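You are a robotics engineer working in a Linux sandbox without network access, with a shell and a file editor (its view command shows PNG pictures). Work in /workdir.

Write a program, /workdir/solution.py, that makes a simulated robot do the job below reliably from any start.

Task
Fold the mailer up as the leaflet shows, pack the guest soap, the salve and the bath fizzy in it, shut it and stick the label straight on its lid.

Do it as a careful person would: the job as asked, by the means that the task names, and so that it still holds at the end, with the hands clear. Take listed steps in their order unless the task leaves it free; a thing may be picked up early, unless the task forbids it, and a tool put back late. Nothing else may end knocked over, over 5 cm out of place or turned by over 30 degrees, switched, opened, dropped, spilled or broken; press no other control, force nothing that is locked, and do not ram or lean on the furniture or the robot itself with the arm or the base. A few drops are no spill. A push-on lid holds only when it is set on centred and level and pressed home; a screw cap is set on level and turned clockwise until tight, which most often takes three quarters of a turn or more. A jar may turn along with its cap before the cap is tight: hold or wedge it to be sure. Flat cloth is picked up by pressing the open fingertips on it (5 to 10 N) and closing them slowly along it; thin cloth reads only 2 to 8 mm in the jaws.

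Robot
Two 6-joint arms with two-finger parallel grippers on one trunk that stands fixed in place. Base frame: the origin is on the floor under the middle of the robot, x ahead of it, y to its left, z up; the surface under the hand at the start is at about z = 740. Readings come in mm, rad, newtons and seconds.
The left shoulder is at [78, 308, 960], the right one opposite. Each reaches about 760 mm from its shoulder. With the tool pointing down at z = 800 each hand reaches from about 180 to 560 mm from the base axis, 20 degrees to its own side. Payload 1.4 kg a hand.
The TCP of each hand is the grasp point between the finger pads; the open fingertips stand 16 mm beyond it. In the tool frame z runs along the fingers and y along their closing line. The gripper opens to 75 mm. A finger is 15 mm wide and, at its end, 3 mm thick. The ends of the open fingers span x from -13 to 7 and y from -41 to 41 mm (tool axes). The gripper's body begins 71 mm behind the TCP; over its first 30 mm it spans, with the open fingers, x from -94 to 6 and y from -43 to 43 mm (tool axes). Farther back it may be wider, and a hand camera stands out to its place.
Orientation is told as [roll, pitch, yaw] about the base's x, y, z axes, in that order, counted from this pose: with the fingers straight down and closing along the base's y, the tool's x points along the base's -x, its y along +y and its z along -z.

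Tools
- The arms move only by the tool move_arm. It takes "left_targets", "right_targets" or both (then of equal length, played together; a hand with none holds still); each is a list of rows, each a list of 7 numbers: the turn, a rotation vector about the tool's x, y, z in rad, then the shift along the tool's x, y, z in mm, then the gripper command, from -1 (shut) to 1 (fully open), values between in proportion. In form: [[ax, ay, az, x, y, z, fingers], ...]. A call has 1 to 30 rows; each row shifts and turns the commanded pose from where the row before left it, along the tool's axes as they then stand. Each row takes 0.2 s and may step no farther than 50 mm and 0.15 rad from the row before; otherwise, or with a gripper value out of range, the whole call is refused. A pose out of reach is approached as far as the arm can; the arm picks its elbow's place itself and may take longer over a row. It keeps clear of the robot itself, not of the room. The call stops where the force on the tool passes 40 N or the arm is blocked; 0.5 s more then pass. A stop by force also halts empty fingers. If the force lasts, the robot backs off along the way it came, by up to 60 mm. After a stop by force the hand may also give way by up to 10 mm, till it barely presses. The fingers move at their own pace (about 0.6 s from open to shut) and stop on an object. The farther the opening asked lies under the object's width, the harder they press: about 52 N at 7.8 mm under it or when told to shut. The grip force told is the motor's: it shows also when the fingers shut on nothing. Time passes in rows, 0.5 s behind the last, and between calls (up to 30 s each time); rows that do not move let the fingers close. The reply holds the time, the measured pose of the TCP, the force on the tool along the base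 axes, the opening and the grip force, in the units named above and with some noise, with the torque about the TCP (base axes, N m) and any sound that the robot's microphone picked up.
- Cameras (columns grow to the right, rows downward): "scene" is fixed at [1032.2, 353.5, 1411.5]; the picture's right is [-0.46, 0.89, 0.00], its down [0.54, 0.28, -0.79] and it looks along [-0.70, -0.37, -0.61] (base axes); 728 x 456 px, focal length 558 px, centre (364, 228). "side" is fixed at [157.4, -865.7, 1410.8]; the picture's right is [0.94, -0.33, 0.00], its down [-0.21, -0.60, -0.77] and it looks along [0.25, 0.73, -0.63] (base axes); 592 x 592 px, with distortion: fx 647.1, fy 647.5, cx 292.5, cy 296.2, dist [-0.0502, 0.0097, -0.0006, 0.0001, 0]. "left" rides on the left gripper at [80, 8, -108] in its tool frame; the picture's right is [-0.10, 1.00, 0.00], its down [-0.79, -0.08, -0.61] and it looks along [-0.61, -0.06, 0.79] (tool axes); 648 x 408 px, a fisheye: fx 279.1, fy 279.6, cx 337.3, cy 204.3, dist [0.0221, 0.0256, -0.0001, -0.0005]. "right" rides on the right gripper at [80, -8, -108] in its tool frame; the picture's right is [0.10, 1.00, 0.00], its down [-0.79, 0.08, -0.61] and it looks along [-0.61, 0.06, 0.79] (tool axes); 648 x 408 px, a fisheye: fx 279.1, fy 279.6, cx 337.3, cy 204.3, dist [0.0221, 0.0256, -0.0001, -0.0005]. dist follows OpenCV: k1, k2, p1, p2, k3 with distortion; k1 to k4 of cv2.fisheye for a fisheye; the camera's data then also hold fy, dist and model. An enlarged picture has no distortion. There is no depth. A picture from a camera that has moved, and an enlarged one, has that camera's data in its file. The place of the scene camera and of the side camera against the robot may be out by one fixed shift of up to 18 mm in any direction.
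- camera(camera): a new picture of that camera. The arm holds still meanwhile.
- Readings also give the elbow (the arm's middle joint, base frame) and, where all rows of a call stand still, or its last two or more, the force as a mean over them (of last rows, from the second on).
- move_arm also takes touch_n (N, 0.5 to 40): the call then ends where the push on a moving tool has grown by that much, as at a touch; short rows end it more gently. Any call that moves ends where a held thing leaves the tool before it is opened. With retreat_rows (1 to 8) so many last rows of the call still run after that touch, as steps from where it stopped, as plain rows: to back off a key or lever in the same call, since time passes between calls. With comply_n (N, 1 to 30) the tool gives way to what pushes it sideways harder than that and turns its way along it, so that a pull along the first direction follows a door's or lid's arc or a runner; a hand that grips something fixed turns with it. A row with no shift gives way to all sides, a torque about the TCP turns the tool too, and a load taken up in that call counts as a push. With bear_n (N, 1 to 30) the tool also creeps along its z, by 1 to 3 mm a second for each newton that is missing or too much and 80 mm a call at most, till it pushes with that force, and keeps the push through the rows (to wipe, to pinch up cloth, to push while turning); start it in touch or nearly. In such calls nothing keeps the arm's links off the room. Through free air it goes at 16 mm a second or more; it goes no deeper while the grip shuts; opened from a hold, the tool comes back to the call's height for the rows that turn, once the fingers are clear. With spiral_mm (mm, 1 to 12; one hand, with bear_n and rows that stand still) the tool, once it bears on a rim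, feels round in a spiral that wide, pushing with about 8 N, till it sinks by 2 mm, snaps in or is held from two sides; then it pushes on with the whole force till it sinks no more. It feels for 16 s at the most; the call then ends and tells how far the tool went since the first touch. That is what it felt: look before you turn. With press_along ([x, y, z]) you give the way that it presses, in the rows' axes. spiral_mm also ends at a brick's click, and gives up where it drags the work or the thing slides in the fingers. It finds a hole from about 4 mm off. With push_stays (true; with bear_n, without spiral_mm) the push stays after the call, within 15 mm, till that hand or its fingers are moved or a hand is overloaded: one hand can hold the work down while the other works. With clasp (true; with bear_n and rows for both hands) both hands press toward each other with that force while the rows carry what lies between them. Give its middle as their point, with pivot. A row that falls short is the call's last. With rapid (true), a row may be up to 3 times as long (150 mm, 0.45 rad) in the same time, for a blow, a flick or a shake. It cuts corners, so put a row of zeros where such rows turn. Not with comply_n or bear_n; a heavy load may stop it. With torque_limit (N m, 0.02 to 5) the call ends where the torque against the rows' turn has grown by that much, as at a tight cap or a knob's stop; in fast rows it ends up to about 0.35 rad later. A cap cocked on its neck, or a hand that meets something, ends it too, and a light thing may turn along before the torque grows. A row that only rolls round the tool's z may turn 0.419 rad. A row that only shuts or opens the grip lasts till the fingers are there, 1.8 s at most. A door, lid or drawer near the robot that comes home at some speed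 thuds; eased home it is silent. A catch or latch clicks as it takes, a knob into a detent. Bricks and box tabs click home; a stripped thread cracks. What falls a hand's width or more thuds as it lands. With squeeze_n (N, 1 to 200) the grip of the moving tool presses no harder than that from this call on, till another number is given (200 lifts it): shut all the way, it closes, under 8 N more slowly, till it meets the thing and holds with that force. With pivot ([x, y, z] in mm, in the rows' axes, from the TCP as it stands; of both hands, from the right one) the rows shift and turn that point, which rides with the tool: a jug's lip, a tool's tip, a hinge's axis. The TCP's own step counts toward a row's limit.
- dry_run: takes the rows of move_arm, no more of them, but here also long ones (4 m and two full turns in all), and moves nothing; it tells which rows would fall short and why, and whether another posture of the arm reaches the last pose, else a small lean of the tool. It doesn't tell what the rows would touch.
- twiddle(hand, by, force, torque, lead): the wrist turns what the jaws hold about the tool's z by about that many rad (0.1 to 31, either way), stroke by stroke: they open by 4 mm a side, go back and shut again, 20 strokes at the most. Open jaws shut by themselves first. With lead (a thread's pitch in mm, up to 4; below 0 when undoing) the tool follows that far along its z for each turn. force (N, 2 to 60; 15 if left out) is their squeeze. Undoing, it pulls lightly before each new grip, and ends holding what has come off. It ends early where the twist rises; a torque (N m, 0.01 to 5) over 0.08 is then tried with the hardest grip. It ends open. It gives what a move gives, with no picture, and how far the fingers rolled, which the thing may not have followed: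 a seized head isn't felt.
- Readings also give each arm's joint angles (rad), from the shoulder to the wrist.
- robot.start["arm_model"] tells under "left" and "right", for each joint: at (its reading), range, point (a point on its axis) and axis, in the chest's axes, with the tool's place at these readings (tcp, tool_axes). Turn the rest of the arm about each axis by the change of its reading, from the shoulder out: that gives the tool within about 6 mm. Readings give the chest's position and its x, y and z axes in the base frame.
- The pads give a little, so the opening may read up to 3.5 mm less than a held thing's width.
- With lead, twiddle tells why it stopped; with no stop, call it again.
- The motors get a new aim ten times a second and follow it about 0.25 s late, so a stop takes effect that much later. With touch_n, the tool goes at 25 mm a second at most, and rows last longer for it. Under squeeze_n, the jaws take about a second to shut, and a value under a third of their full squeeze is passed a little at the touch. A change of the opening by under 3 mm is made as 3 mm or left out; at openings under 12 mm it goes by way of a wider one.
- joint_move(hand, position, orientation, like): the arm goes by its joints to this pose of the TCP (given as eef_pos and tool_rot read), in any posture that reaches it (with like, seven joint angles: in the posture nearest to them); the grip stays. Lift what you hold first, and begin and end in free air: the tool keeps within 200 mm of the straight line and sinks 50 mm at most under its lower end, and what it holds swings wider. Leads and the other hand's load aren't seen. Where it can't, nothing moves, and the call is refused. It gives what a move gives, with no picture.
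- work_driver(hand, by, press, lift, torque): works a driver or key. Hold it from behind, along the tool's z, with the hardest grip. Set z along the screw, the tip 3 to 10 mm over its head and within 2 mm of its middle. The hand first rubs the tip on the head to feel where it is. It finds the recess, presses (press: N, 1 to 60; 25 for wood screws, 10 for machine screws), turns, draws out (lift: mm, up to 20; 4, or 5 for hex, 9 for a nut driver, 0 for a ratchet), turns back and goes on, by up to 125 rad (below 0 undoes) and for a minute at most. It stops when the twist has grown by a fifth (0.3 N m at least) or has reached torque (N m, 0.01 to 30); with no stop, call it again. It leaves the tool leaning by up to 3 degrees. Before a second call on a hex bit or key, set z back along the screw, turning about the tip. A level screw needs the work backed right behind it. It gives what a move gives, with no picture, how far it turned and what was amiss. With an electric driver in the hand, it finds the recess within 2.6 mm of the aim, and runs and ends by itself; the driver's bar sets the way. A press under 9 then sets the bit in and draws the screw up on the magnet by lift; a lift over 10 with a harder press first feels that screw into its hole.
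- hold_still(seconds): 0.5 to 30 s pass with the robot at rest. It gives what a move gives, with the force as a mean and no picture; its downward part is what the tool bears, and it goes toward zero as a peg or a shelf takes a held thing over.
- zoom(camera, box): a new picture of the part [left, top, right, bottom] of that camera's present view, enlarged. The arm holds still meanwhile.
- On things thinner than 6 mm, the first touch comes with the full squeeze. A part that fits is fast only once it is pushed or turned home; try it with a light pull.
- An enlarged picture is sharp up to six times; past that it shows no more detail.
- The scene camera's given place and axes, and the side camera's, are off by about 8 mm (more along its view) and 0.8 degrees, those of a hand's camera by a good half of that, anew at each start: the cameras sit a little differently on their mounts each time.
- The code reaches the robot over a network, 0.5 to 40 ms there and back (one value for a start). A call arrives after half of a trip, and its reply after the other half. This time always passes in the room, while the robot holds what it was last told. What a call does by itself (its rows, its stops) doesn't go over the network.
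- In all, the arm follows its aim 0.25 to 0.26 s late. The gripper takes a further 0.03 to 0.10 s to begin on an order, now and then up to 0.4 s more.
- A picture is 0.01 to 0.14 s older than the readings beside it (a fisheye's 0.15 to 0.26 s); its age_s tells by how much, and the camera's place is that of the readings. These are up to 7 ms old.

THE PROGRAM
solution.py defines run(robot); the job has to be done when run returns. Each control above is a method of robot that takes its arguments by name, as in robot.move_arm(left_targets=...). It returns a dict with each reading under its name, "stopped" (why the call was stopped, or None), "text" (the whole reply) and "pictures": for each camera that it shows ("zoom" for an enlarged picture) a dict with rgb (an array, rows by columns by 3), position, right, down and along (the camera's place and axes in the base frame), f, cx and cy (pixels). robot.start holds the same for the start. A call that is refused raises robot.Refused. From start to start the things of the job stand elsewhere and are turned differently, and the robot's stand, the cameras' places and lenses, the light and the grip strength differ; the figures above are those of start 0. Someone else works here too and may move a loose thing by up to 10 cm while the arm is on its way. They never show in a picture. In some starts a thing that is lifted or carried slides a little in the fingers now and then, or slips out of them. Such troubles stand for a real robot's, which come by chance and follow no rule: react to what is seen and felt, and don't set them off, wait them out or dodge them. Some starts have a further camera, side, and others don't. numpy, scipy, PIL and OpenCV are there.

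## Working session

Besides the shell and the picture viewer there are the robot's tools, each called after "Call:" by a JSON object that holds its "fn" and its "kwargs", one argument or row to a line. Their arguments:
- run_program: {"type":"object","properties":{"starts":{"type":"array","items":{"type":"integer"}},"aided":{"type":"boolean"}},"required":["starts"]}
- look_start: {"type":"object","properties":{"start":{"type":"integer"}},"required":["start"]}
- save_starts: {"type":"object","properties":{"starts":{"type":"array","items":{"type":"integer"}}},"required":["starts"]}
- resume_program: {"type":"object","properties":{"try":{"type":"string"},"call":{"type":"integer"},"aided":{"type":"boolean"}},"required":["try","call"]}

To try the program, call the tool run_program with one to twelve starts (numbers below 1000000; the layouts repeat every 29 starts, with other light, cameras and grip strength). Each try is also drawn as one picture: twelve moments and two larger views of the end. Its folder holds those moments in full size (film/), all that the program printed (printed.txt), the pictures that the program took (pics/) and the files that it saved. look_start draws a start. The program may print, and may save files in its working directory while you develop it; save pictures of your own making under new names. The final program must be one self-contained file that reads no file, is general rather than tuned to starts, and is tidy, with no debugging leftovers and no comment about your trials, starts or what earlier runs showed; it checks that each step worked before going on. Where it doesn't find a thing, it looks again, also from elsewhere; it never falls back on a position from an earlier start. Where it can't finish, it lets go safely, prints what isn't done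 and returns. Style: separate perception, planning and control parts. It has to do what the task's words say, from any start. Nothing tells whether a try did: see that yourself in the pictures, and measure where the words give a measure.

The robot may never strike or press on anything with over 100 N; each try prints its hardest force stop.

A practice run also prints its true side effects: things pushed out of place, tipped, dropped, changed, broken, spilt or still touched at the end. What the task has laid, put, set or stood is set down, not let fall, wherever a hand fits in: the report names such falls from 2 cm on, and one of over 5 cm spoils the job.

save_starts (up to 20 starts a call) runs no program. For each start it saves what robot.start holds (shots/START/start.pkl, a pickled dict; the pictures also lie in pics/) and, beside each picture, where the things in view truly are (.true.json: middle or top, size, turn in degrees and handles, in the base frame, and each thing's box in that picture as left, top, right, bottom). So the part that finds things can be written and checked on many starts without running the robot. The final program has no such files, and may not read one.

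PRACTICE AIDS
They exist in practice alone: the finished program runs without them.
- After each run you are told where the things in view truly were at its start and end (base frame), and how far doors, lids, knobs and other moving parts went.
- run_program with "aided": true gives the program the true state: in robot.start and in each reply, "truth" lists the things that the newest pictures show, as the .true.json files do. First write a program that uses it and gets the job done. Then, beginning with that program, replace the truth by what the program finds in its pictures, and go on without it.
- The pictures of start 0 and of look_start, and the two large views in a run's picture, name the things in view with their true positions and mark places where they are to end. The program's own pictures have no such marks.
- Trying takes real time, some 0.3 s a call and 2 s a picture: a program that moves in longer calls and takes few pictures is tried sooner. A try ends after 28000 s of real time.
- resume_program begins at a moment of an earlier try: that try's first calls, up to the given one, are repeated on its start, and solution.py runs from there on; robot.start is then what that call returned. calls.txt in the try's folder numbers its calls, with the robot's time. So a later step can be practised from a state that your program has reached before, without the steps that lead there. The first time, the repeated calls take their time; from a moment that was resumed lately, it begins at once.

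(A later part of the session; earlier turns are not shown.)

```bash
cd /workdir
cat src/34_folded.py
```

```text
class BlankEdges:
    """Points along the edges of the blank's panels, and which of them a camera can see."""

    ORIGIN = np.array([-240, -130])

    def __init__(self):
        self.map = np.full((420, 480), -1, np.int16)
        loops = [(0, slot[::int(np.sign(slot[0].prod()))][::-1]) for slot in SLOTS]
        for index, panel in enumerate(PANELS.values()):
            cv2.fillPoly(self.map, [np.round(panel.outline - self.ORIGIN).astype(np.int32)], index)
            loops.append((index, panel.outline))
        rims = [rim(loop, 0, 6) for _, loop in loops]
        steps = np.vstack([np.roll(points, -1, 0) - points for points in rims])
        self.panel = np.repeat([index for index, _ in loops], [len(points) for points in rims])
        self.points, self.along = np.vstack(rims) + steps / 2, unit(steps)

    def seen_from(self, view, frames):
        """The panel, the place on the face that looks at the camera and the normal in the picture, for open edges."""
        eyes = np.array([apply(inverse(frame), view.pose[:3, 3]) for frame in frames])
        facing = unit(eyes[self.panel] - self.points - (0, 0, CARD / 2))[:, 2:]
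        points = self.points + (facing > 0) * (0, 0, CARD)
        here, further, outside = (carried(frames[self.panel], points + shift)
                                  for shift in (0, self.along, 2.5 * np.cross(self.along, (0, 0, 1))))
        pixels = view.pixels(here)
        seen = view.shows(pixels) & (np.abs(facing[:, 0]) > 0.1)
        for index, (frame, eye) in enumerate(zip(frames, eyes)):
            rays = apply(inverse(frame), outside) - eye
            share = (CARD / 2 - eye[2]) / (rays[:, 2] + 1e-9)
            cells = np.clip(np.round((eye + share[:, None] * rays)[:, :2] - self.ORIGIN), 0, (479, 419)).astype(int)
            seen &= (self.map[cells[:, 1], cells[:, 0]] != index) | (share < 0) | ((share - 1) * np.linalg.norm(rays, axis=1) > 8)
        normals = unit(view.pixels(further) - pixels)[:, ::-1] * (-1, 1) * np.sign(facing)
        return self.panel[seen], points[seen], normals[seen]


EDGES = BlankEdges()
CREASES = ["pitch", "roll", *list(PANELS)[1:]]
PANEL_RIMS = [rim(panel.outline, CARD / 2, 25) for panel in PANELS.values()]


def carried(frames, points):
    """Each point as its own frame carries it."""
    return np.einsum("nij,nj->ni", frames[:, :3, :3], points) + frames[:, :3, 3]


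class MailerFit:
    """Fits the mailer's place and creases to pictures, starting from what is expected.

    The unknowns, among them how far each camera is out, are counted in units of their likely size.
    """

    def __init__(self, views, box, angles, loose):
        self.cameras, self.views, self.box = list(views), list(views.values()), box
        self.expected = np.array([angles.get(name, 0.0) for name in CREASES])
        self.spread = np.r_[20, 20, 8, [20 if name in loose else 0.4 for name in CREASES]]
        self.camera_spread = np.repeat([(1.5, 0.005) if name in HANDS else (0.6, 0) for name in views], 3, axis=1)
        self.x = np.zeros(self.spread.size + self.camera_spread.size)
        self.silhouette = Silhouette(self.views, ("teal", "wood"))

    def state(self, x):
        change = x[:self.spread.size] * self.spread
        return moved(self.box, *change[:3]), dict(zip(CREASES, self.expected + change[3:]))

    def frames(self, x):
        box, angles = self.state(x)
        return box @ np.array(list(panel_frames(angles).values()))

    def body(self, x):
        return [*map(apply, self.frames(x), PANEL_RIMS)]

    def cover(self, wide):
        """Roughly: the mailer is laid over as much teal and as little wood as can be."""
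        def merit(x):
            return self.silhouette.score(self.body(x @ free)) - (300 if wide else 1500) * np.abs(x).sum()

        free = np.eye(self.x.size)[np.flatnonzero(self.spread > 3)]
        starts = itertools.product((0, -3, 3) if wide else (0,), repeat=3)
        self.x = max((climb(merit, np.pad(start, (0, len(free) - 3)), np.full(len(free), 0.8), 3) for start in starts),
                     key=merit) @ free

    def fits(self):
        return self.silhouette.share(self.body(self.x)) > 0.88

    def slips(self, x):
        return x[self.spread.size:].reshape(-1, 6) * self.camera_spread

    def hand_error(self, hand, tip):
        """How far a hand's fingertips lie from where they were thought to be."""
        index = self.cameras.index(hand)
        slip = self.slips(self.x)[index]
        return slip[:3] + np.cross(slip[3:], (tip - self.views[index].pose)[:3, 3])

    def project(self, x, edges):
        frames = self.frames(x)
        for view, slip, (panels, points, *_) in zip(self.views, self.slips(x), edges):
            rays = (carried(frames[panels], points) - view.pose[:3, 3] - slip[:3]) @ rotation(slip[3:])
            yield view.pixels(view.pose[:3, 3] + rays), np.linalg.norm(rays, axis=1) / view.focal[0]

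    def sharpen(self):
        """Exactly: its edges are drawn to the nearest borders of teal that face the same way."""
        borders = [np.concatenate([teal_borders(view, 3), teal_borders(view, 7), np.full((2, 1, 2), 1e4)], 1)
                   for view in self.views]
        trees = [cKDTree(np.c_[points, 12 * normals]) for points, normals in borders]
        for tolerance in (5, 4, 3, 2, 2, 1.5, 1, 1):
            edges = [EDGES.seen_from(view, self.frames(self.x)) for view in self.views]
            targets, weights = [], []
            for (pixels, scale), (*_, normals), border, tree in zip(self.project(self.x, edges), edges, borders, trees):
                nearest, facing = border[:, tree.query(np.c_[pixels, 12 * normals])[1]]
                targets.append(nearest)
                weights.append(((facing * normals).sum(1) > 0.85)
                               / (1 + (np.linalg.norm(nearest - pixels, axis=1) * scale / (2 * tolerance)) ** 4))

            def misfit(x):
                return np.concatenate([((pixels - target) * edge[2]).sum(1) * scale * weight / tolerance ** 0.5
                                       for (pixels, scale), target, edge, weight in zip(self.project(x, edges), targets, edges, weights)] + [x])

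            now = misfit(self.x)
            slopes = np.array([misfit(self.x + step) - now for step in 0.01 * np.eye(self.x.size)]).T / 0.01
            self.x = self.x - np.linalg.lstsq(slopes, now, rcond=None)[0]
```

```bash
cd /workdir && grep -a "calibrate\|plan_place\|trim\|leant\|short\|reach" runs/110_start135/log.txt | cut -c1-210 | sed 's/ [0-9.]*s$//' | head -40; ./lg.sh 110 135 pack | tail -14
```

```text
    calibrate (18, '289,-42,-115')
    plan_place flat 289,-42,-115 (-155) -> 260,-53,-77 (24)
    plan_place walls 254,-54,-76 (-65) -> 389,-95,-96 (26)
   !![143] left hand out of reach, approached as far as the arm can: row 6 (row 6: the arm would meet the robot's body; short by 7.0 mm and 0.017 rad)
   !![145] left hand out of reach, approached as far as the arm can: row 1 (row 1: the arm would meet the robot's body; short by 18.0 mm and 0.035 rad)
    plan_place ears 376,-86,-100 (15) -> 355,-38,-93 (21)
#207   observe fold_ears right 360,-43,-92 moved -1,4,1 back=52(51)  trim -3,0,0
   !![240] the left forearm leant on something, up to 22 N
   !![241] the left forearm leant on something, up to 22 N
   !![242] the left forearm leant on something, up to 21 N
    plan_place right side 367,-55,-98 (-6) -> 378,-51,-87 (26)
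   !![392] the left forearm leant on something, up to 18 N
   !![393] the left forearm leant on something, up to 15 N
   !![394] left hand out of reach, approached as far as the arm can: row 1 (row 1: the arm can't take that pose from this posture; short by 0.0 mm and 0.157 rad) | the left forearm leant on something, up to 6 N
FAILED pack an arm was held up (out of reach)
    fit guest soap 2.0,-0.5,0.0,0.0
#366   observe set_down left 382,-50,-88 moved -1,3,-1   
#368 set_down L(-2,4,11) F(0,-1,1) g47.9 | front=89 
#370 set_down L(-1,5,93) F(0,-1,-3) g58.0 | lid=7 | off 1,6,1
    fit salve -1.0,7.0,0.0,0.0
    floor 1.7
    fit salve 0.0,0.0,0.0,0.0
#390   observe set_down left 387,-51,-88 moved 1,4,1   
   !![392] the left forearm leant on something, up to 18 N
#392 set_down L(-29,29,26) F(-3,1,13) g46.6 | lid=27 | off 7,3,2 z20 tilt20
   !![393] the left forearm leant on something, up to 15 N
   !![394] left hand out of reach, approached as far as the arm can: row 1 (row 1: the arm can't take that pose from this posture; short by 0.0 mm and
FAILED pack an arm was held up (out of reach)
#394 at L(-26,32,25) F(-3,-1,0) g57.8 R(257,-108,222) F(0,2,-1) g0.0 | lid=9 | off 5,6,1 z11 tilt11
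```

```bash
cd /workdir && cat src/46_goods.py; sed -n 1,148p src/42_room.py; ./lg.sh 110 135 fold_left_ears fold_right_side | grep -a "^#2[34]"
```

```text
BERTHS = ((0, (33, 33)), (54, (0, 20)), (-53, (16, 28)))   # x in the box, and the pitches that fit there
FINGER_OUTLINE = np.array([(0, -6, 6, 2.5), (29, -34, 6, 7.5), (57, -61, 6, 19), (70, -94, 6, 24)])
FINGER_EDGES = np.array([(x, y, -up) for a, b in zip(FINGER_OUTLINE, FINGER_OUTLINE[1:])
                         for up, rear, front, thickness in np.linspace(a, b, 5) for x in (rear, front) for y in (0, thickness)])


def finger_edges(tip, opening):
    """Points along the edges of both fingers."""
    return apply(tip, np.vstack([(FINGER_EDGES + (0, opening / 2, 0)) * (1, side, 1) for side in (-1, 1)]))


def distance_from_good(points, name, frame):
    local = apply(inverse(frame), points)
    if name != "guest soap":
        local = np.c_[np.hypot(*local[:, :2].T), np.zeros(len(local)), local[:, 2]]
    return box_distance(local, 0, GOODS[name]).min()


def holding_good(foot, heading, pitch):
    """The fingertip pose for a good that stands at `foot`; the hand leans to its camera's side."""
    return grip(np.add(foot, (0, 0, 15)), heading, pitch * np.array([cosd(heading), sind(heading)])) @ pose((2, 0, 7))


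def plan_pick(room, hand, name, goods, pitches, obstacles):
    """The fingertip pose of the best hold on a good, and the nearest pitch within `pitches`."""
    def option(heading, pitch):
        tip, allowed = goods[name] @ holding_good((0, 0, 0), heading, pitch), np.clip(pitch, *pitches)
        space = min(12, room.margin(hand, tip) / 2, room.margin(hand, pose((0, 0, 70)) @ tip) / 2)
        if space > 0:
            space = min(space, room.space(hand, tip, obstacles, 70), room.from_rim(apply(tip, [(0, 40, 0), (0, -40, 0)])),
                        *(distance_from_good(finger_edges(tip, 70), *good) for good in goods.items() if good[0] != name))
        return min(space, 4 * space - 12) - abs(pitch - allowed) / 4 - abs(pitch) / 100, tip, allowed

    return max((option(heading, pitch) for heading in range(0, 360, 180 if name == "guest soap" else 15)
                for pitch in range(-10, 51, 5)), key=lambda choice: choice[0])[1:]


def reachable_pitches(room, hand, box, x, pitches):
    """That part of a berth's range of pitches which leaves the arm most room."""
    choices = np.linspace(*pitches, 7)
    space = np.array([min(20, *(room.margin(hand, box @ step.pose) for step in
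                                for_hand(hand, [setting_down(x, pitch).but((0, 0, up)) for up in (0, 80)])))
                      for pitch in choices])
    return choices[space > space.max() - 2][[0, -1]]


def setting_down(x, pitch):
    """The soap goes in the middle and a tin at either side, tipped so that the wrist clears the lid."""
    if x == 0:
        return Waypoint((0, 0, 0), 0).but(pose=holding_good((0, 4, CARD), -90, pitch))
    foot = np.array([x, 8, CARD + 4])
    return Waypoint((0, 0, 0), 0).but(pose=turn_about(foot, RIGHTWARD, 10) @ holding_good(foot, 0, pitch))


HAND_BALLS = np.array([(86, -8, -131, 21), (40, -8, -135, 8), (-50, 0, -58, 14), (-44, 0, -135, 30),
                       (-44, 0, -175, 34), *((x, y, -92, 14) for x in (-84, -44, -4) for y in (-33, 33))])
FINGER_BALLS = np.array([(0, 0, -5, 6), (-6, 0, -18, 11), (-4, 4, -38, 10), (-29, 4, -38, 10), (-6, 10, -62, 14),
                         (-42, 8, -60, 14), (-75, 10, -74, 14)])


def arm_balls(hand, angles, opening=None, bare=0.0, load=()):
    """Balls (x, y, z, radius) that fill an arm; with an opening also its fingers, but for `bare` mm."""
    tip, joints, axes = arm_chain(angles)
    balls = HAND_BALLS if opening is None else np.vstack(
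        [HAND_BALLS] + [(FINGER_BALLS + (0, opening / 2, 0, 0)) * (1, side, 1, 1) for side in (-1, 1)])
    balls = np.vstack([balls[balls[:, 2] < -bare], *load])
    forearm = joints[3] + np.outer((0, 60, 120, 180), rotation(FOREARM_BEND * axes[2]) @ unit(joints[2] - joints[3]))
    centres = np.vstack([apply(tip, balls[:, :3]), joints[4] - 61 * axes[4], joints[2], forearm])
    return np.c_[centres * (1, SIDE[hand], 1), np.r_[balls[:, 3], 42, 72, 46, 36, 42, 76]]


def mailer_points(angles):
    frames = panel_frames(angles)
    return np.vstack([apply(frames[name], panel.samples) for name, panel in PANELS.items()])


def mailer_balls(box, angles):
    """Small balls that cover the mailer."""
    return np.pad(apply(box, mailer_points(angles)), ((0, 0), (0, 1)), constant_values=CARD)


def gap_between(balls, others):
    return (cdist(balls[:, :3], others[:, :3]) - balls[:, 3:] - others[:, 3]).min()


def box_distance(points, centre, half):
    beyond = np.abs(points - centre) - half
    return np.linalg.norm(np.maximum(beyond, 0), axis=-1) + np.minimum(beyond.max(-1), 0)


TRUNK, SHOULDERS = ((0, 0, 821), (157, 440, 33)), ((60, 0, 905), (42, 342, 55))


class Room:
    """What stands around the mailer, as blocks: each a frame, a middle in it and half its size."""

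    def __init__(self):
        self.blocks = {"trunk": (np.eye(4), *TRUNK), "unexplored": (on_table(0, 0, 0), 0, (2000, 2000, 70))}
        self.set_limit(560)
        self.table_edge = 0.0
        self.loads = {hand: [] for hand in HANDS}
        self.misread = {hand: np.zeros(3) for hand in HANDS}   # the robot keeps clear of itself by its readings

    def set_leaflet(self, foot):
        self.blocks["leaflet"] = (foot @ turn_about((0, 0, 0), RIGHTWARD, -20), (0, 200, 0), (900, 200, 400))

    def set_limit(self, y):
        self.blocks["beyond"] = (on_table(0, y + 500, 0), 0, (2000, 500, 2000))

    def furnish(self, label, goods):
        """The label lies on its feeder, and the goods on a tray beyond which the arms don't go."""
        soap, salve, fizzy = (goods[name][:2, 3] for name in GOODS)
        tray = on_table(*(0.4 * soap + 0.3 * salve + 0.3 * fizzy), np.degrees(np.arctan2(*(soap - fizzy)[::-1])) - 106)
        del self.blocks["unexplored"]
        self.blocks["tray"] = (tray, 0, (85, 110, 15))
        self.set_limit(max(410, *apply(tray, [(*corner, 0) for corner in rectangle(85, 110)])[:, 1] + 20))
        self.set_feeder(label)

    def set_feeder(self, label):
        self.blocks |= {"feeder": (label, (0, 38, -LABEL_HEIGHT), (60, 60, 76)), "label": (label, 0, (30, 45, 1))}

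    def clearance(self, points, *names):
        """How far points are from the nearest block, or from the nearest of these."""
        return np.min([box_distance((points - frame[:3, 3]) @ frame[:3, :3], middle, half)
                       for frame, middle, half in map(self.blocks.get, names or self.blocks)], 0)

    def from_rim(self, points):
        """How near points come to the tray's rim, as seen from above."""
        frame, _, half = self.blocks["tray"]
        return np.abs(box_distance(apply(inverse(frame), points)[:, :2], 0, half[:2])).min()

    def within_bounds(self, points):
        """Whether points lie over the part of the table on which the left hand works."""
        return (self.clearance(points, "leaflet", "beyond") > 20) & (points[..., 0] > self.table_edge) & (points[..., 1] > -150)

    @contextlib.contextmanager
    def loaded(self, hand, balls):
        """Meanwhile a hand carries what these balls, in the frame of its fingertips, cover."""
        self.loads[hand] = balls
        try:
            yield
        finally:
            self.loads[hand] = []

    def in_the_way(self, hand, tip, opening):
        """Balls round an arm that the other one has to keep off, both in truth and by the readings."""
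        balls = arm_balls(hand, joint_angles(hand, tip), opening) + (0, 0, 0, 4)
        return np.vstack([balls, balls + (*(self.misread[hand] - self.misread[OTHER[hand]]), 0)])

    def free(self, hand, balls):
        body = [box_distance(balls[:, :3] + self.misread[hand], *part) for part in (TRUNK, SHOULDERS)]
        return (np.min([self.clearance(balls[:, :3]), balls[:, 2] - TABLE_Z, *body], 0) - balls[:, 3]).min()

    def margin(self, hand, tip, opening=None):
        """How much room (mm) an arm has at this pose; a degree to a joint's end counts as 2 mm."""
        angles = joint_angles(hand, tip)
        ends = 2 * np.degrees(np.r_[angles - JOINT_LOW, JOINT_HIGH - angles].min())
        if ends < 0:
            return ends - separation(as_right(hand, arm_chain(angles)[0]), tip)[0]
        ends = min(ends, 10 + spare_reach(angles))
        if opening is not None:
            ends = min(ends, self.clearance(finger_edges(tip, opening)).min() + 10)
        return min(self.free(hand, arm_balls(hand, angles)), ends)

    def space(self, hand, tip, obstacles, opening=0.0):
        """The same, with these obstacles in the room."""
        return min(self.margin(hand, tip), gap_between(arm_balls(hand, joint_angles(hand, tip), opening), obstacles))

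    def route(self, hand, start, goal, opening, obstacles, care=1):
        """Poses on a short way through the joints' space that keeps off the room and the obstacles."""
        def clearance(angles):
            balls = arm_balls(hand, angles, opening, load=self.loads[hand])
            return np.array([self.free(hand, balls), gap_between(balls, obstacles)])

        def steps(*corners):
            return np.vstack([np.linspace(a, b, 2 + int(np.abs((b - a) * JOINT_LEVER).max() / 18))[1:]
                              for a, b in zip(corners, corners[1:])])

        def corners():
            """Ways round the straight one, then ways by the arm's place of rest; each with its drawback."""
            detours = np.random.default_rng(0).normal(size=(150, 6)) * np.linspace(0, 160, 150)[:, None] / JOINT_LEVER
            yield from ((0.0, first + np.outer((0.2, 0.8), last - first) + detour) for detour in detours)
            yield from ((40.0, [joint_angles(hand, rest_pose(hand)) + detour]) for detour in detours[::3])

        first, last = (joint_angles(hand, within_reach(hand, tip)) for tip in (start, goal))
        at_first, at_last = clearance(first), clearance(last)
        best, least = None, np.inf
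        for lack, via in corners():
            way = steps(first, *np.clip(via, JOINT_LOW + 0.1, JOINT_HIGH - 0.05), last)
            count = np.arange(len(way))[:, None]
            wanted = np.minimum(ELBOW_ROOM * care ** 0.5, np.minimum(at_first + 2 * care * count, at_last + 2 * count[::-1]) - 2)
            for index in np.argsort(count[:, 0] % 5, kind="stable"):
                lack += np.sum(np.maximum(wanted[index] - clearance(way[index]), 0) ** 2)
                if lack >= least:
                    break
            else:
                best, least = way, lack
                if lack == 0:
                    break
        return [as_right(hand, arm_chain(angles)[0]) for angles in best[-3::-2][::-1]] + [goal]


#239   observe fold_ears left 359,-43,-93 moved 0,0,0 back=88(88)  
#240 fold_ears L(-56,-2,43) F(-12,-1,14) g0.0 | lfe=137 rfe=112 rbe=102 ro=11 rf=-6 | off 10,16,-9 z18 tilt11
#241 held L(-55,-2,43) F(-12,0,14) g0.0 R(73,1,48) F(2,0,13) g23.8 | off 11,16,-9 z19 tilt11
#242 fold_ears L(-165,-31,132) F(0,-3,-2) g0.0 | rfe=106 rbe=94 ro=1 rf=0 | off 10,12,-7 z3 tilt1
#248   observe fold_ears left 369,-54,-99 moved 10,11,-6 back=88(87)  
```

View /workdir/runs/110_start135/p01_fail.png

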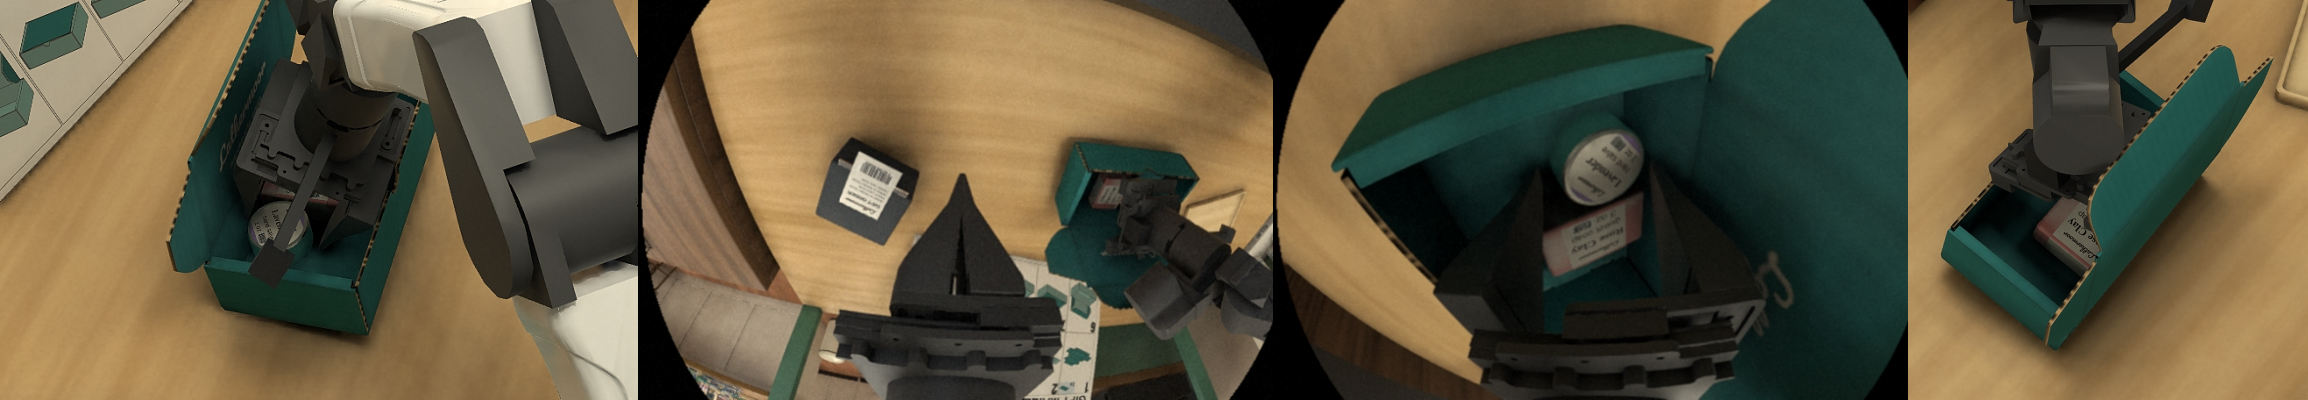

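```bash
cd /workdir && sed -n '/^class ArmModel/,$p' src/20_arm.py; grep -ac "leant" runs/09[1-9]_start*/log.txt runs/1??_start*/log.txt | grep -v ":0"
```

```text
class ArmModel:
    """Joint offsets, sag and play of one arm, and how its base and its camera really sit."""

    SPREAD = np.r_[0.5, 1, 1, 4, 3, 3,                  # joint offsets, degrees
                   0.01, 0.1, 0.15, 0.5, 0.3, 0.01,     # sag, degrees per N m
                   0.01, 0.01, 0.01, 0.25, 0.25, 0.01,  # play, degrees
                   15, 10, 5, 0.4, 0.6, 0.4,            # shift of the hand (mm) and tilt of the base (degrees)
                   3, 4, 6, 0.5, 0.5, 0.5]              # camera, mm and degrees
    LONGEST_SHIFT = 0.15                                # rad; the shift fades where it would take more of a joint

    def __init__(self, hand, mount):
        self.hand = hand
        self.mount = mount
        self.errors = np.zeros(len(self.SPREAD))
        self.trim = np.zeros(6), np.zeros(3)

    def tip_at(self, angles, torques):
        offset, sag, play, base, _ = self.errors.reshape(5, 6)
        tip, points, directions = arm_chain(angles)
        jacobian = np.c_[np.cross(directions, tip[:3, 3] - points), directions].T
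        shift = np.linalg.solve(jacobian + 1e-6 * np.eye(6), np.r_[base[:3], 0, 0, 0])
        shift /= max(1, np.abs(shift).max() / self.LONGEST_SHIFT)
        tip = arm_chain(angles + shift + np.radians(offset + sag * torques + play * np.tanh(torques / 0.1)))[0]
        tilt = rotation(np.radians(base[3:]))
        return as_right(self.hand, pose(SHOULDER - tilt @ SHOULDER, tilt) @ tip)

    def camera_on(self, tip):
        slip = self.errors[-6:]
        return tip @ self.mount @ pose(slip[:3], rotation(np.radians(slip[3:])))

    def trim_at(self, angles):
        there, shift = self.trim
        return shift * np.exp(-np.sum(((angles - there) * JOINT_LEVER / 250) ** 2))

    def correct(self, read, shift):
        """The hand was seen this far from where it was thought to be; that holds for like postures, too."""
        angles = joint_angles(self.hand, read)
        self.trim = angles, self.trim_at(angles) + shift

    def true_pose(self, read):
        angles = joint_angles(self.hand, read)
        nominal = as_right(self.hand, arm_chain(angles)[0])
        return pose(self.trim_at(angles)) @ read @ inverse(nominal) @ self.tip_at(angles, gravity_torques(angles))

    def read_pose(self, true):
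        read = true
        for _ in range(4):
            read = read @ inverse(self.true_pose(read)) @ true
        return read

    def misread(self, tip):
        """How far from its true place the hand's body is read."""
        return apply(self.read_pose(tip), -TIP_FROM_WRIST / 2) - apply(tip, -TIP_FROM_WRIST / 2)


def calibrate(models, sightings, tip_rays, blank):
    """Fit the arm models to (hand, read pose, camera pose in the box frame) triples; returns the blank's frame."""
    postures = [joint_angles(hand, read) for hand, read, _ in sightings]
    torques = [gravity_torques(angles) for angles in postures]

    def adopt(x):
        for hand, share in zip(HANDS, x[3:].reshape(2, -1)):
            models[hand].errors = share * ArmModel.SPREAD

    def misfit(x):
        adopt(x)
        box, rows, drift = on_table(*x[:3]), [], np.zeros(2)
        for (hand, read, seen), angles, torque in zip(sightings, postures, torques):
            tip = models[hand].tip_at(angles, torque)
            drift += (tip - read)[:2, 3] / len(sightings)
            gap = inverse(box @ seen) @ models[hand].camera_on(tip)
            rows += [apply(gap, (0, 0, 150)) - (0, 0, 150), 150 * rotation_vector(gap[:3, :3])]
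        rows += [300 * (unit(apply(inverse(models[hand].camera_on(np.eye(4))), TIP_CORNER)) - ray)
                 for hand, ray in tip_rays.items()]
        return np.r_[np.ravel(rows) / 0.4, x[3:], drift / 3]

    best = np.r_[place_of(blank), np.zeros(2 * len(ArmModel.SPREAD))]
    for loss in ("soft_l1", "cauchy"):
        best = least_squares(misfit, best, loss=loss, f_scale=2, max_nfev=25, ftol=1e-4).x
    adopt(best)
    return on_table(*best[:3])


runs/096_start36/log.txt:1
runs/109_start97/log.txt:3
runs/110_start135/log.txt:6
```

```bash
cd /workdir && cat > tmp/u2.py <<'E'
from vw import *
import re
def gaps(job,stroke,angles):
    M=mailer_balls(job.box,angles); G=[]
    for s in for_hand('left',stroke):
        B=arm_balls('left',joint_angles('left',job.box@s.pose))[11:]
        d=cdist(B[:,:3],M[:,:3])-B[:,3:]-M[:,3]; G.append((d.min(),d.min(1).argmin()))
    return min(G)
for d in sorted(glob.glob('/workdir/runs/1[01][09]_start*')):
    try: a=ck(d+'/ck_fold_left_ears.pkl'); b=ck(d+'/ck_pack.pkl')
    except Exception as e: continue
    try: b.box=ck(d+'/ck_fold_flaps.pkl').box
    except: pass
    g=gaps(a,fold_ear('front',88,132)[0],a.angles)
    print(d[14:].replace('_start',':'),place_of(a.box).round().astype(int),'ear %.0f(%d)'%g,place_of(b.box).round().astype(int),*['%.0f'%gaps(b,[setting_down(x,p).but((0,0,u)) for u in (0,20,40,60,80)],b.angles)[0] for x,p in((0,33),(54,0),(54,20),(-53,16),(-53,28))],a.rig.models['left'].errors[3:6].round())
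E
./py tmp/u2.py
```

```text
100:63 [372 -68 -93] ear -7(0) [363 -74 -90] 47 10 10 18 16 [ 0. -1.  2.]
100:64 [367 -41 -95] ear -5(0) [366 -20 -89] 45 8 7 16 14 [ 0. -1. -0.]
100:65 [382 -45 -90] ear -2(0) [383 -43 -91] 43 6 5 14 12 [ 1. -1.  3.]
100:67 [371 -45 -95] ear -5(0) [371 -43 -94] 42 5 4 12 11 [-1. -1.  5.]
100:68 [371 -59 -89] ear -2(0) [479 -14 -86] 40 3 2 10 9 [ 1. -1.  0.]
100:69 [373 -49 -92] ear -2(0) [371 -48 -93] 43 6 5 14 12 [ 0. -0. -2.]
100:70 [381  10 -87] ear -13(0) [483  38 -86] 37 -1 -1 6 5 [-0.  2. -3.]
100:71 [355 -21 -92] ear -5(0) [352 -21 -91] 44 7 6 15 13 [ 3.  1. -2.]
100:73 [353 -99 -87] ear -1(0) [ 355 -149  -92] 50 14 15 23 19 [-4.  2.  2.]
100:74 [367 -48 -89] ear -0(0) [362 -47 -88] 47 10 10 19 17 [-3. -0.  2.]
109:101 [ 384 -108  -95] ear -6(0) [ 379 -106  -91] 43 7 7 15 13 [ 1. -0. -3.]
109:116 [358 -96 -88] ear 0(0) [ 376 -133  -90] 44 8 8 17 13 [ 1.  2. -3.]
109:117 [378 -64 -91] ear 3(0) [374 -68 -91] 45 8 8 16 14 [-3. -0. -3.]
109:118 [ 353 -168  -92] ear 4(0) [ 355 -143  -90] 49 13 13 21 18 [0. 0. 1.]
109:119 [368 -56 -91] ear -1(0) [364 -60 -92] 43 6 5 14 12 [ 1. -1.  2.]
109:120 [363 -96 -92] ear -9(0) [358 -89 -88] 46 10 10 18 15 [-4.  0. -1.]
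109:121 [382 -74 -91] ear -16(0) [375 -74 -88] 42 6 5 14 11 [ 0. -1.  1.]
109:122 [368 -46 -95] ear -10(0) [367 -17 -88] 43 6 5 15 12 [ 0. -1. -0.]
109:123 [380 -34 -90] ear -9(0) [381 -31 -90] 39 3 1 10 8 [ 2. -1.  3.]
109:124 [362 -24 -90] ear -3(0) [355 -11 -92] 41 4 2 12 9 [-1.  2. -1.]
109:94 [378 -49 -91] ear -11(0) [373 -58 -91] 42 5 4 13 11 [-3. -1.  3.]
109:97 [369 -64 -89] ear -3(0) [488 -16 -90] 30 -7 -7 -0 -2 [ 1. -2.  1.]
110:123 [382 -45 -90] ear -5(0) [378 -44 -91] 41 4 2 12 9 [ 1. -1.  3.]
110:125 [368 -49 -93] ear -10(0) [366 -48 -93] 44 6 6 15 13 [-1. -1.  5.]
110:127 [367 -49 -92] ear -11(0) [367 -48 -92] 43 6 5 14 11 [ 0. -0. -2.]
110:128 [376   1 -86] ear 3(0) [382 -13 -89] 46 9 8 17 15 [-0.  2. -3.]
110:129 [360 -26 -92] ear -1(0) [358 -28 -92] 42 5 4 13 11 [ 2.  1. -2.]
110:130 [ 380 -112  -97] ear -2(0) [ 372 -114  -90] 47 10 11 19 16 [ 1. -0. -3.]
110:132 [369 -41 -89] ear -14(0) [369 -41 -89] 42 5 4 13 11 [-1. -0.  2.]
110:133 [381 -67 -99] ear -11(0) [378 -30 -90] 42 5 4 13 11 [ 4. -1. -1.]
110:134 [385 -20 -89] ear -3(0) [386 -25 -90] 40 3 2 11 9 [-0.  2.  1.]
110:135 [359 -43 -93] ear -32(0) [379 -51 -87] 19 -18 -19 -7 -13 [ 7. -1.  1.]
```

```bash
cd /workdir && ./lg.sh 110 135 raise_walls fold_right_ears | tail -24 | cut -c1-135; for d in runs/1[01][069]_start* runs/107_start*; do grep -a "observe press_ears right" $d/log.txt | head -1 | grep -ao "lid=[^ ]*"; done | tr '\n' ' ' | sed 's/lid=//g'
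```

```text
   !![145] left hand out of reach, approached as far as the arm can: row 1 (row 1: the arm would meet the robot's body; short by 18.0 m
#147 heave R(102,43,120) F(-1,1,5) g2.0 | rf=30 back=59 front=3 lid=26 | off -13,-26,-3 z5 tilt3
#148 held L(-12,-20,9) F(0,-1,0) g0.0 R(102,43,120) F(0,0,4) g2.0 | off -13,-26,-3 z5 tilt3
#149 heave R(102,121,103) F(-1,-5,3) g2.0 | rf=31 front=2 back=35 lid=13 | off -7,-8,-1 z6 tilt3
#152 carry R(103,121,103) F(-2,-5,1) g2.0 | off -7,-8,-1 z6 tilt4
#153 carry R(103,119,102) F(-1,-5,1) g2.0 | off -6,-14,0 z6 tilt4
    plan_heave ['51,50,12', '94,24,12', '54,33,12', '29,45,12']
#155 catch_wall R(100,156,80) F(0,-11,1) g2.0 | rf=40 lid=9 back=28 lo=2 | off -5,2,-3 z22 tilt11
#160   observe catch_wall left 388,-89,-99 moved -5,-2,-3 pitch=12(11) roll=-5 back=35(28) ERR 0.3,-4.2,-0.6 
#161 catch_wall L(-67,-80,22) F(-5,-3,3) g43.9 | off 0,4,1 z22 tilt11
#162 catch_wall L(-71,-75,37) F(2,0,1) g2.5 R(105,127,97) F(0,0,-1) g2.0 | rf=32 front=55 lid=16 back=40 | off -3,-5,-1 z9 tilt5
    plan_second_heave ((56, 24, 50), (116, -7, 50), (76, -13, 50))
#164 set_walls R(106,118,103) F(0,8,0) g2.0 | rf=26 front=58 lid=18 | off -13,-7,1 z5 tilt4
#166 set_walls R(105,16,116) F(8,1,10) g2.2 | rf=-2 front=61 | off -20,-12,3 z3 tilt2
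#167 held L(-81,-83,31) F(-3,0,0) g2.5 R(105,16,116) F(6,3,7) g2.2 | off -20,-12,3 z3 tilt2
#168 set_walls R(108,94,116) F(0,-6,0) g2.0 | rf=-11 lo=-1 lid=12 | off -16,-11,2 z3 tilt2
#169 held L(-78,-82,32) F(-2,-1,1) g2.5 R(108,94,116) F(1,-7,1) g2.0 | off -16,-11,2 z3 tilt2
#170 set_walls R(134,93,152) F(0,-7,-1) g49.7 | front=59 rf=8 back=49 | off -8,-9,1 z5 tilt3
#171 set_walls L(-68,-44,40) F(-4,-6,2) g2.5 | front=96 lo=2 | off -2,8,1 z8 tilt6
#172 held L(-68,-43,40) F(-3,-5,2) g2.5 R(134,93,152) F(0,-6,-1) g49.7 | off -2,8,1 z8 tilt6
#173 set_walls L(-69,-82,32) F(2,1,1) g2.5 | front=61 | off -3,-13,-1 z4 tilt2
#174 leave_front_wall L(-73,-97,70) F(3,3,-2) g44.3 | front=55 | off -2,-11,0
#179   observe raise_walls left 376,-86,-100 moved -2,-12,-1 front=54(55) back=53(47)  
===== fold_right_ears call 180
1 2 0(-0) 1 1(0) 1(0) 2 0 1 1 1 3 1 -0 1(0) 1(0) -1(0) 0(0) 0 1 1(0) 1 1(0) 10 
```

```bash
cd /workdir && cat > tmp/u3.py <<'E'
from vw import *
def body(B,sh=0):
    d=np.array([box_distance(B[:,:3]+sh,*p)-B[:,3] for p in (TRUNK,SHOULDERS)]); return '%.0f(%d,%d)'%(d.min(),*np.unravel_index(d.argmin(),d.shape))
for d in sorted(glob.glob('/workdir/runs/1[01][09]_start*')):
    try: j=ck(d+'/ck_raise_walls.pkl')
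    except Exception as e: continue
    if j.box[0,3]>285: continue
    flat,bent,slack,_=plan_heave(j.room,'right',j.box,on_table(380,-80,-92)); stroke=swing_lid(flat,bent)
    ob=np.vstack([mailer_balls(j.box,f) for f in ({},{'back':bent[0]})]+[j.room.in_the_way('right',j.box@s.pose,s.opening) for s in stroke])
    pin=plan_pin(j.room,'left',j.box,[(10,-20)],ob[ob[:,2]>745]); m=j.rig.models['left']; m.trim=np.zeros(6),np.zeros(3)
    low=j.box@for_hand('left',pin)[1].pose; cmd=j.path('left',pin)[-1][0]
    print(d[14:].replace('_start',':'),place_of(j.box).round().astype(int),'plan',body(arm_balls('left',joint_angles('left',low)),j.room.misread['left']),'read',body(arm_balls('left',joint_angles('left',m.read_pose(low)))),'cmd',body(arm_balls('left',joint_angles('left',m.read_pose(cmd)))),'margin %.0f'%j.room.margin('left',low),j.room.misread['left'].round(),np.degrees(joint_angles('left',low)).round())
E
./py tmp/u3.py; ./lg.sh 110 135 raise_walls fold_right_ears | grep -a "^#14[0-6]\|14[0-6]\]" | cut -c1-100; sed -n 141,146p runs/110_start135/calls.txt
```

```text
100:64 [ 257 -101  -85] plan 31(0,10) read 30(0,10) cmd 27(0,10) margin 31 [-1.  1.  4.] [ 67.  49.  85.  39.  87. -18.]
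100:66 [269 -90 -83] plan 45(0,10) read 37(0,10) cmd 34(0,10) margin 43 [2. 4. 1.] [ 65.  48.  86.  38.  87. -19.]
100:68 [283 -66 -80] plan 33(0,6) read 32(0,6) cmd 26(0,6) margin 33 [-2. -2.  4.] [ 66.  43.  96.  31.  96. -30.]
100:71 [267   0 -79] plan 27(0,10) read 23(0,10) cmd 18(0,10) margin 27 [-2.  1.  5.] [ 63.  33. 115.  22.  95. -17.]
109:122 [ 254 -101  -85] plan 27(0,10) read 26(0,10) cmd 24(0,10) margin 27 [-1.  1.  3.] [ 67.  48.  85.  39.  88. -18.]
109:124 [272 -92 -85] plan 48(0,10) read 47(0,10) cmd 44(0,10) margin 47 [1. 5. 2.] [ 64.  48.  85.  39.  87. -21.]
109:97 [283 -68 -80] plan 33(0,6) read 31(0,6) cmd 26(0,6) margin 33 [-2. -2.  4.] [ 66.  43.  96.  31.  96. -29.]
110:126 [282 -65 -81] plan 31(0,6) read 29(0,6) cmd 23(0,6) margin 31 [-2. -2.  4.] [ 66.  43.  97.  31.  96. -30.]
110:129 [271  -2 -80] plan 30(0,10) read 26(0,10) cmd 21(0,10) margin 30 [-2. -0.  4.] [ 62.  33. 114.  23.  95. -18.]
110:135 [254 -54 -76] plan 7(0,10) read -0(0,8) cmd -7(0,6) margin 7 [-18. -20.  16.] [ 66.  40. 100.  32.  89. -25.]
   !![143] left hand out of reach, approached as far as the arm can: row 6 (row 6: the arm would mee
   !![145] left hand out of reach, approached as far as the arm can: row 1 (row 1: the arm would mee
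141 187.7 s hold_still
142 192.7 s move_arm
143 194.4 s move_arm
144 195.2 s joint_move
145 195.9 s move_arm
146 196.7 s joint_move
```

```bash
cd /workdir && cat > tmp/u4.py <<'E'
from vw import *
j=ck('/workdir/runs/110_start135/ck_raise_walls.pkl')
print(room_for(j.room,'flat',j.box).round())
flat,bent,slack,_=plan_heave(j.room,'right',j.box,on_table(389,-95,-96)); stroke=swing_lid(flat,bent); print(bent)
ob=np.vstack([mailer_balls(j.box,f) for f in ({},{'back':bent[0]})]+[j.room.in_the_way('right',j.box@s.pose,s.opening) for s in stroke]); ob=ob[ob[:,2]>745]
for spot in [(10,-20),(10,0),(40,-20),(70,-20),(70,0),(110,0),(-20,-20)]:
    pin=plan_pin(j.room,'left',j.box,[spot],ob); ab,low=[j.box@s.pose for s in for_hand('left',pin)[:2]]
    a=joint_angles('left',low)
    print(spot,pin[1].pose[:3,2].round(2)*57,'margin %.0f %.0f gap %.0f'%(j.room.margin('left',ab),j.room.margin('left',low),gap_between(arm_balls('left',a),ob)))
E
./py tmp/u4.py
```

```text
[ 58. 131. 105.  52.  46.  59.  52.  47.  47.  47.  47.  56.  33.  47.  36.  29.  69.  23.  49.  68.]
(90, 32, 12)
(10, -20) [ -8.    0.  -56.4] margin 50 7 gap 10
(10, 0) [-15.4   8.  -54.1] margin 50 13 gap 20
(40, -20) [  0.   0. -57.] margin 50 9 gap 6
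(70, -20) [  0.   0. -57.] margin 43 2 gap 5
(70, 0) [  0.   0. -57.] margin 54 13 gap 8
(110, 0) [  0.   0. -57.] margin 47 4 gap 6
(-20, -20) [-23.4   0.  -51.9] margin 49 10 gap 19
```

```bash
cd /workdir && cat src/00_head.py | sed -n 1,40p; cat src/10_mailer.py | sed -n '/^def panel_frames/,$p'; cat src/40_plan.py | sed -n '/^def rest_pose/,/^def /p'; cat rep.py build.py; cp -r src tmp/src_110
```

```text
"""Fold a gift mailer, pack it, shut it and label it.

Lengths are in mm.  A pose is a 4 x 4 matrix.  A hand's pose is that of its fingertips, with the
tool's axes.  The box frame lies on the table under the middle of the mailer's bottom, with X to
the right and Y towards the lid.
"""
import contextlib
import copy
import functools
import itertools
import re

import cv2
import numpy as np
from scipy import ndimage
from scipy.optimize import least_squares, minimize
from scipy.spatial import cKDTree
from scipy.spatial.distance import cdist

TABLE_Z = 740.0
HANDS = ("left", "right")
SIDE = {"left": -1, "right": 1}
OTHER = {"left": "right", "right": "left"}
RIGHTWARD, FORWARD, DOWN = np.diag([1.0, -1.0, -1.0])


class Failure(Exception):
    """A step that could not be done."""


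class Blocked(Failure):
    """A move that the robot has stopped."""


# ======================================================================================
# Geometry
# ======================================================================================

def unit(v):
    v = np.asarray(v, float)
def panel_frames(angles):
    """Where each panel of the flat blank is carried by these angles of the creases and of the bottom (degrees)."""
    pitch, roll = angles.get("pitch", 0.0), angles.get("roll", 0.0)
    frames = {"bottom": turn_about((0, 56.5 * np.tanh(2 * pitch), 0), RIGHTWARD, -pitch)
              @ turn_about((98 * np.tanh(2 * roll), 0, 0), FORWARD, -roll)}
    for name, panel in PANELS.items():
        if panel.parent:
            frames[name] = frames[panel.parent] @ turn_about(panel.hinge, panel.axis,
                                                             angles.get(name, 0.0))
    return frames


def rest_pose(hand):
    return grip((290, -SIDE[hand] * 310, TABLE_Z + 220), 180)


def survey_poses(hand, blank):
def rep(f,*pairs):
    s=open(f).read()
    for a,b in zip(pairs[::2],pairs[1::2]):
        assert a in s,(f,a); s=s.replace(a,b)
    open(f,'w').write(s)
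def cut(f,a,b,new):
    s=open(f).read(); i=s.index(a); j=s.index(b,i+1) if b else len(s); open(f,'w').write(s[:i]+new+s[j:])
import sys, glob, base64, zlib, pickle
# build.py [experiment.py [checkpoint.pkl]]
src=''.join(open(f).read() for f in sorted(glob.glob('/workdir/src/*.py')))
open('/workdir/lib.py','w').write(src)
if len(sys.argv)>1:
    st=''
    if len(sys.argv)>2:
        raw=open(sys.argv[2],'rb').read(); st=base64.b64encode(zlib.compress(raw)).decode(); print('resume at call',pickle.loads(raw)['n'])
    src+=f'\nSTATE="{st}"\n'+open('/workdir/exp/dev.py').read()+open(sys.argv[1]).read()
else: src=src.rstrip()+'\n'
compile(src,'solution.py','exec'); open('/workdir/solution.py','w').write(src)
```

```bash
cd /workdir && cat > tmp/u5.py <<'E'
from vw import *
def gaps(job,hand,stroke,angles):
    M=mailer_balls(job.box,angles)
    return min(gap_between(arm_balls(hand,joint_angles(hand,job.box@s.pose))[11:],M) for s in for_hand(hand,stroke)),min(job.room.margin(hand,job.box@s.pose) for s in for_hand(hand,stroke))
def sd(x,pitch,t):
    foot=np.array([x,8,CARD+24*sind(t)]); return Waypoint((0,0,0),0).but(pose=turn_about(foot,RIGHTWARD,t)@holding_good(foot,0,pitch))
def pfe(wall,ear,a,b):
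    heading,*lean=(np.interp(ear,(-25,142),e) for e in ((-45,0),(30,a),(-5,b)))
    return pushing_panel("right front ear",(133,-84),{"front":wall,"right front ear":ear},heading,lean)
R={}
for d in sorted(glob.glob('/workdir/runs/1[01][09]_start*')):
    try: a=ck(d+'/ck_fold_left_ears.pkl'); b=ck(d+'/ck_fold_flaps.pkl')
    except Exception as e: continue
    if b.box[0,3]>450: continue
    for t in (10,13,19):
        for x,p in((54,0),(54,20),(-53,16),(-53,28)): R.setdefault((t,x,p),[]).append(gaps(b,'left',[sd(x,p,t).but((0,0,u)) for u in (0,40,80)],b.angles|{'lid':1}))
    for e in((16,0),(20,-4),(23,-6)):
        for h in HANDS: R.setdefault((h,e),[]).append(gaps(a,h,[pfe(88,x,*e) for x in np.linspace(-25,132 if h=='left' else 142,9)],a.angles|{'lid':1,'back':87 if h=='left' else 52}))
for k,v in R.items(): v=np.array(v); print(k,'gap',np.percentile(v[:,0],(0,50)).round(),'margin',np.percentile(v[:,1],(0,10,50)).round())
E
./py tmp/u5.py; grep -n "^GOODS" src/*.py
```

```text
(10, 54, 0) gap [2. 5.] margin [24. 35. 58.]
(10, 54, 20) gap [1. 4.] margin [71. 71. 71.]
(10, -53, 16) gap [10. 13.] margin [-31.  -9.  69.]
(10, -53, 28) gap [ 8. 11.] margin [38. 49. 69.]
(13, 54, 0) gap [13. 16.] margin [31. 42. 59.]
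(13, 54, 20) gap [12. 15.] margin [72. 72. 72.]
(13, -53, 16) gap [21. 24.] margin [-24.  -0.  70.]
(13, -53, 28) gap [19. 22.] margin [45. 56. 70.]
(19, 54, 0) gap [34. 37.] margin [45. 54. 59.]
(19, 54, 20) gap [34. 38.] margin [72. 72. 72.]
(19, -53, 16) gap [43. 46.] margin [13. 25. 70.]
(19, -53, 28) gap [41. 44.] margin [58. 66. 71.]
('left', (16, 0)) gap [-13.  -9.] margin [20. 39. 57.]
('right', (16, 0)) gap [ 91. 102.] margin [20. 25. 38.]
('left', (20, -4)) gap [1. 4.] margin [20. 39. 57.]
('right', (20, -4)) gap [ 98. 109.] margin [20. 25. 38.]
('left', (23, -6)) gap [ 9. 13.] margin [20. 39. 57.]
('right', (23, -6)) gap [101. 111.] margin [20. 25. 38.]
src/10_mailer.py:6:GOODS = {"guest soap": (35, 24, 24), "salve": (24, 24, 22), "bath fizzy": (24, 24, 22)}  # half sides, height
```

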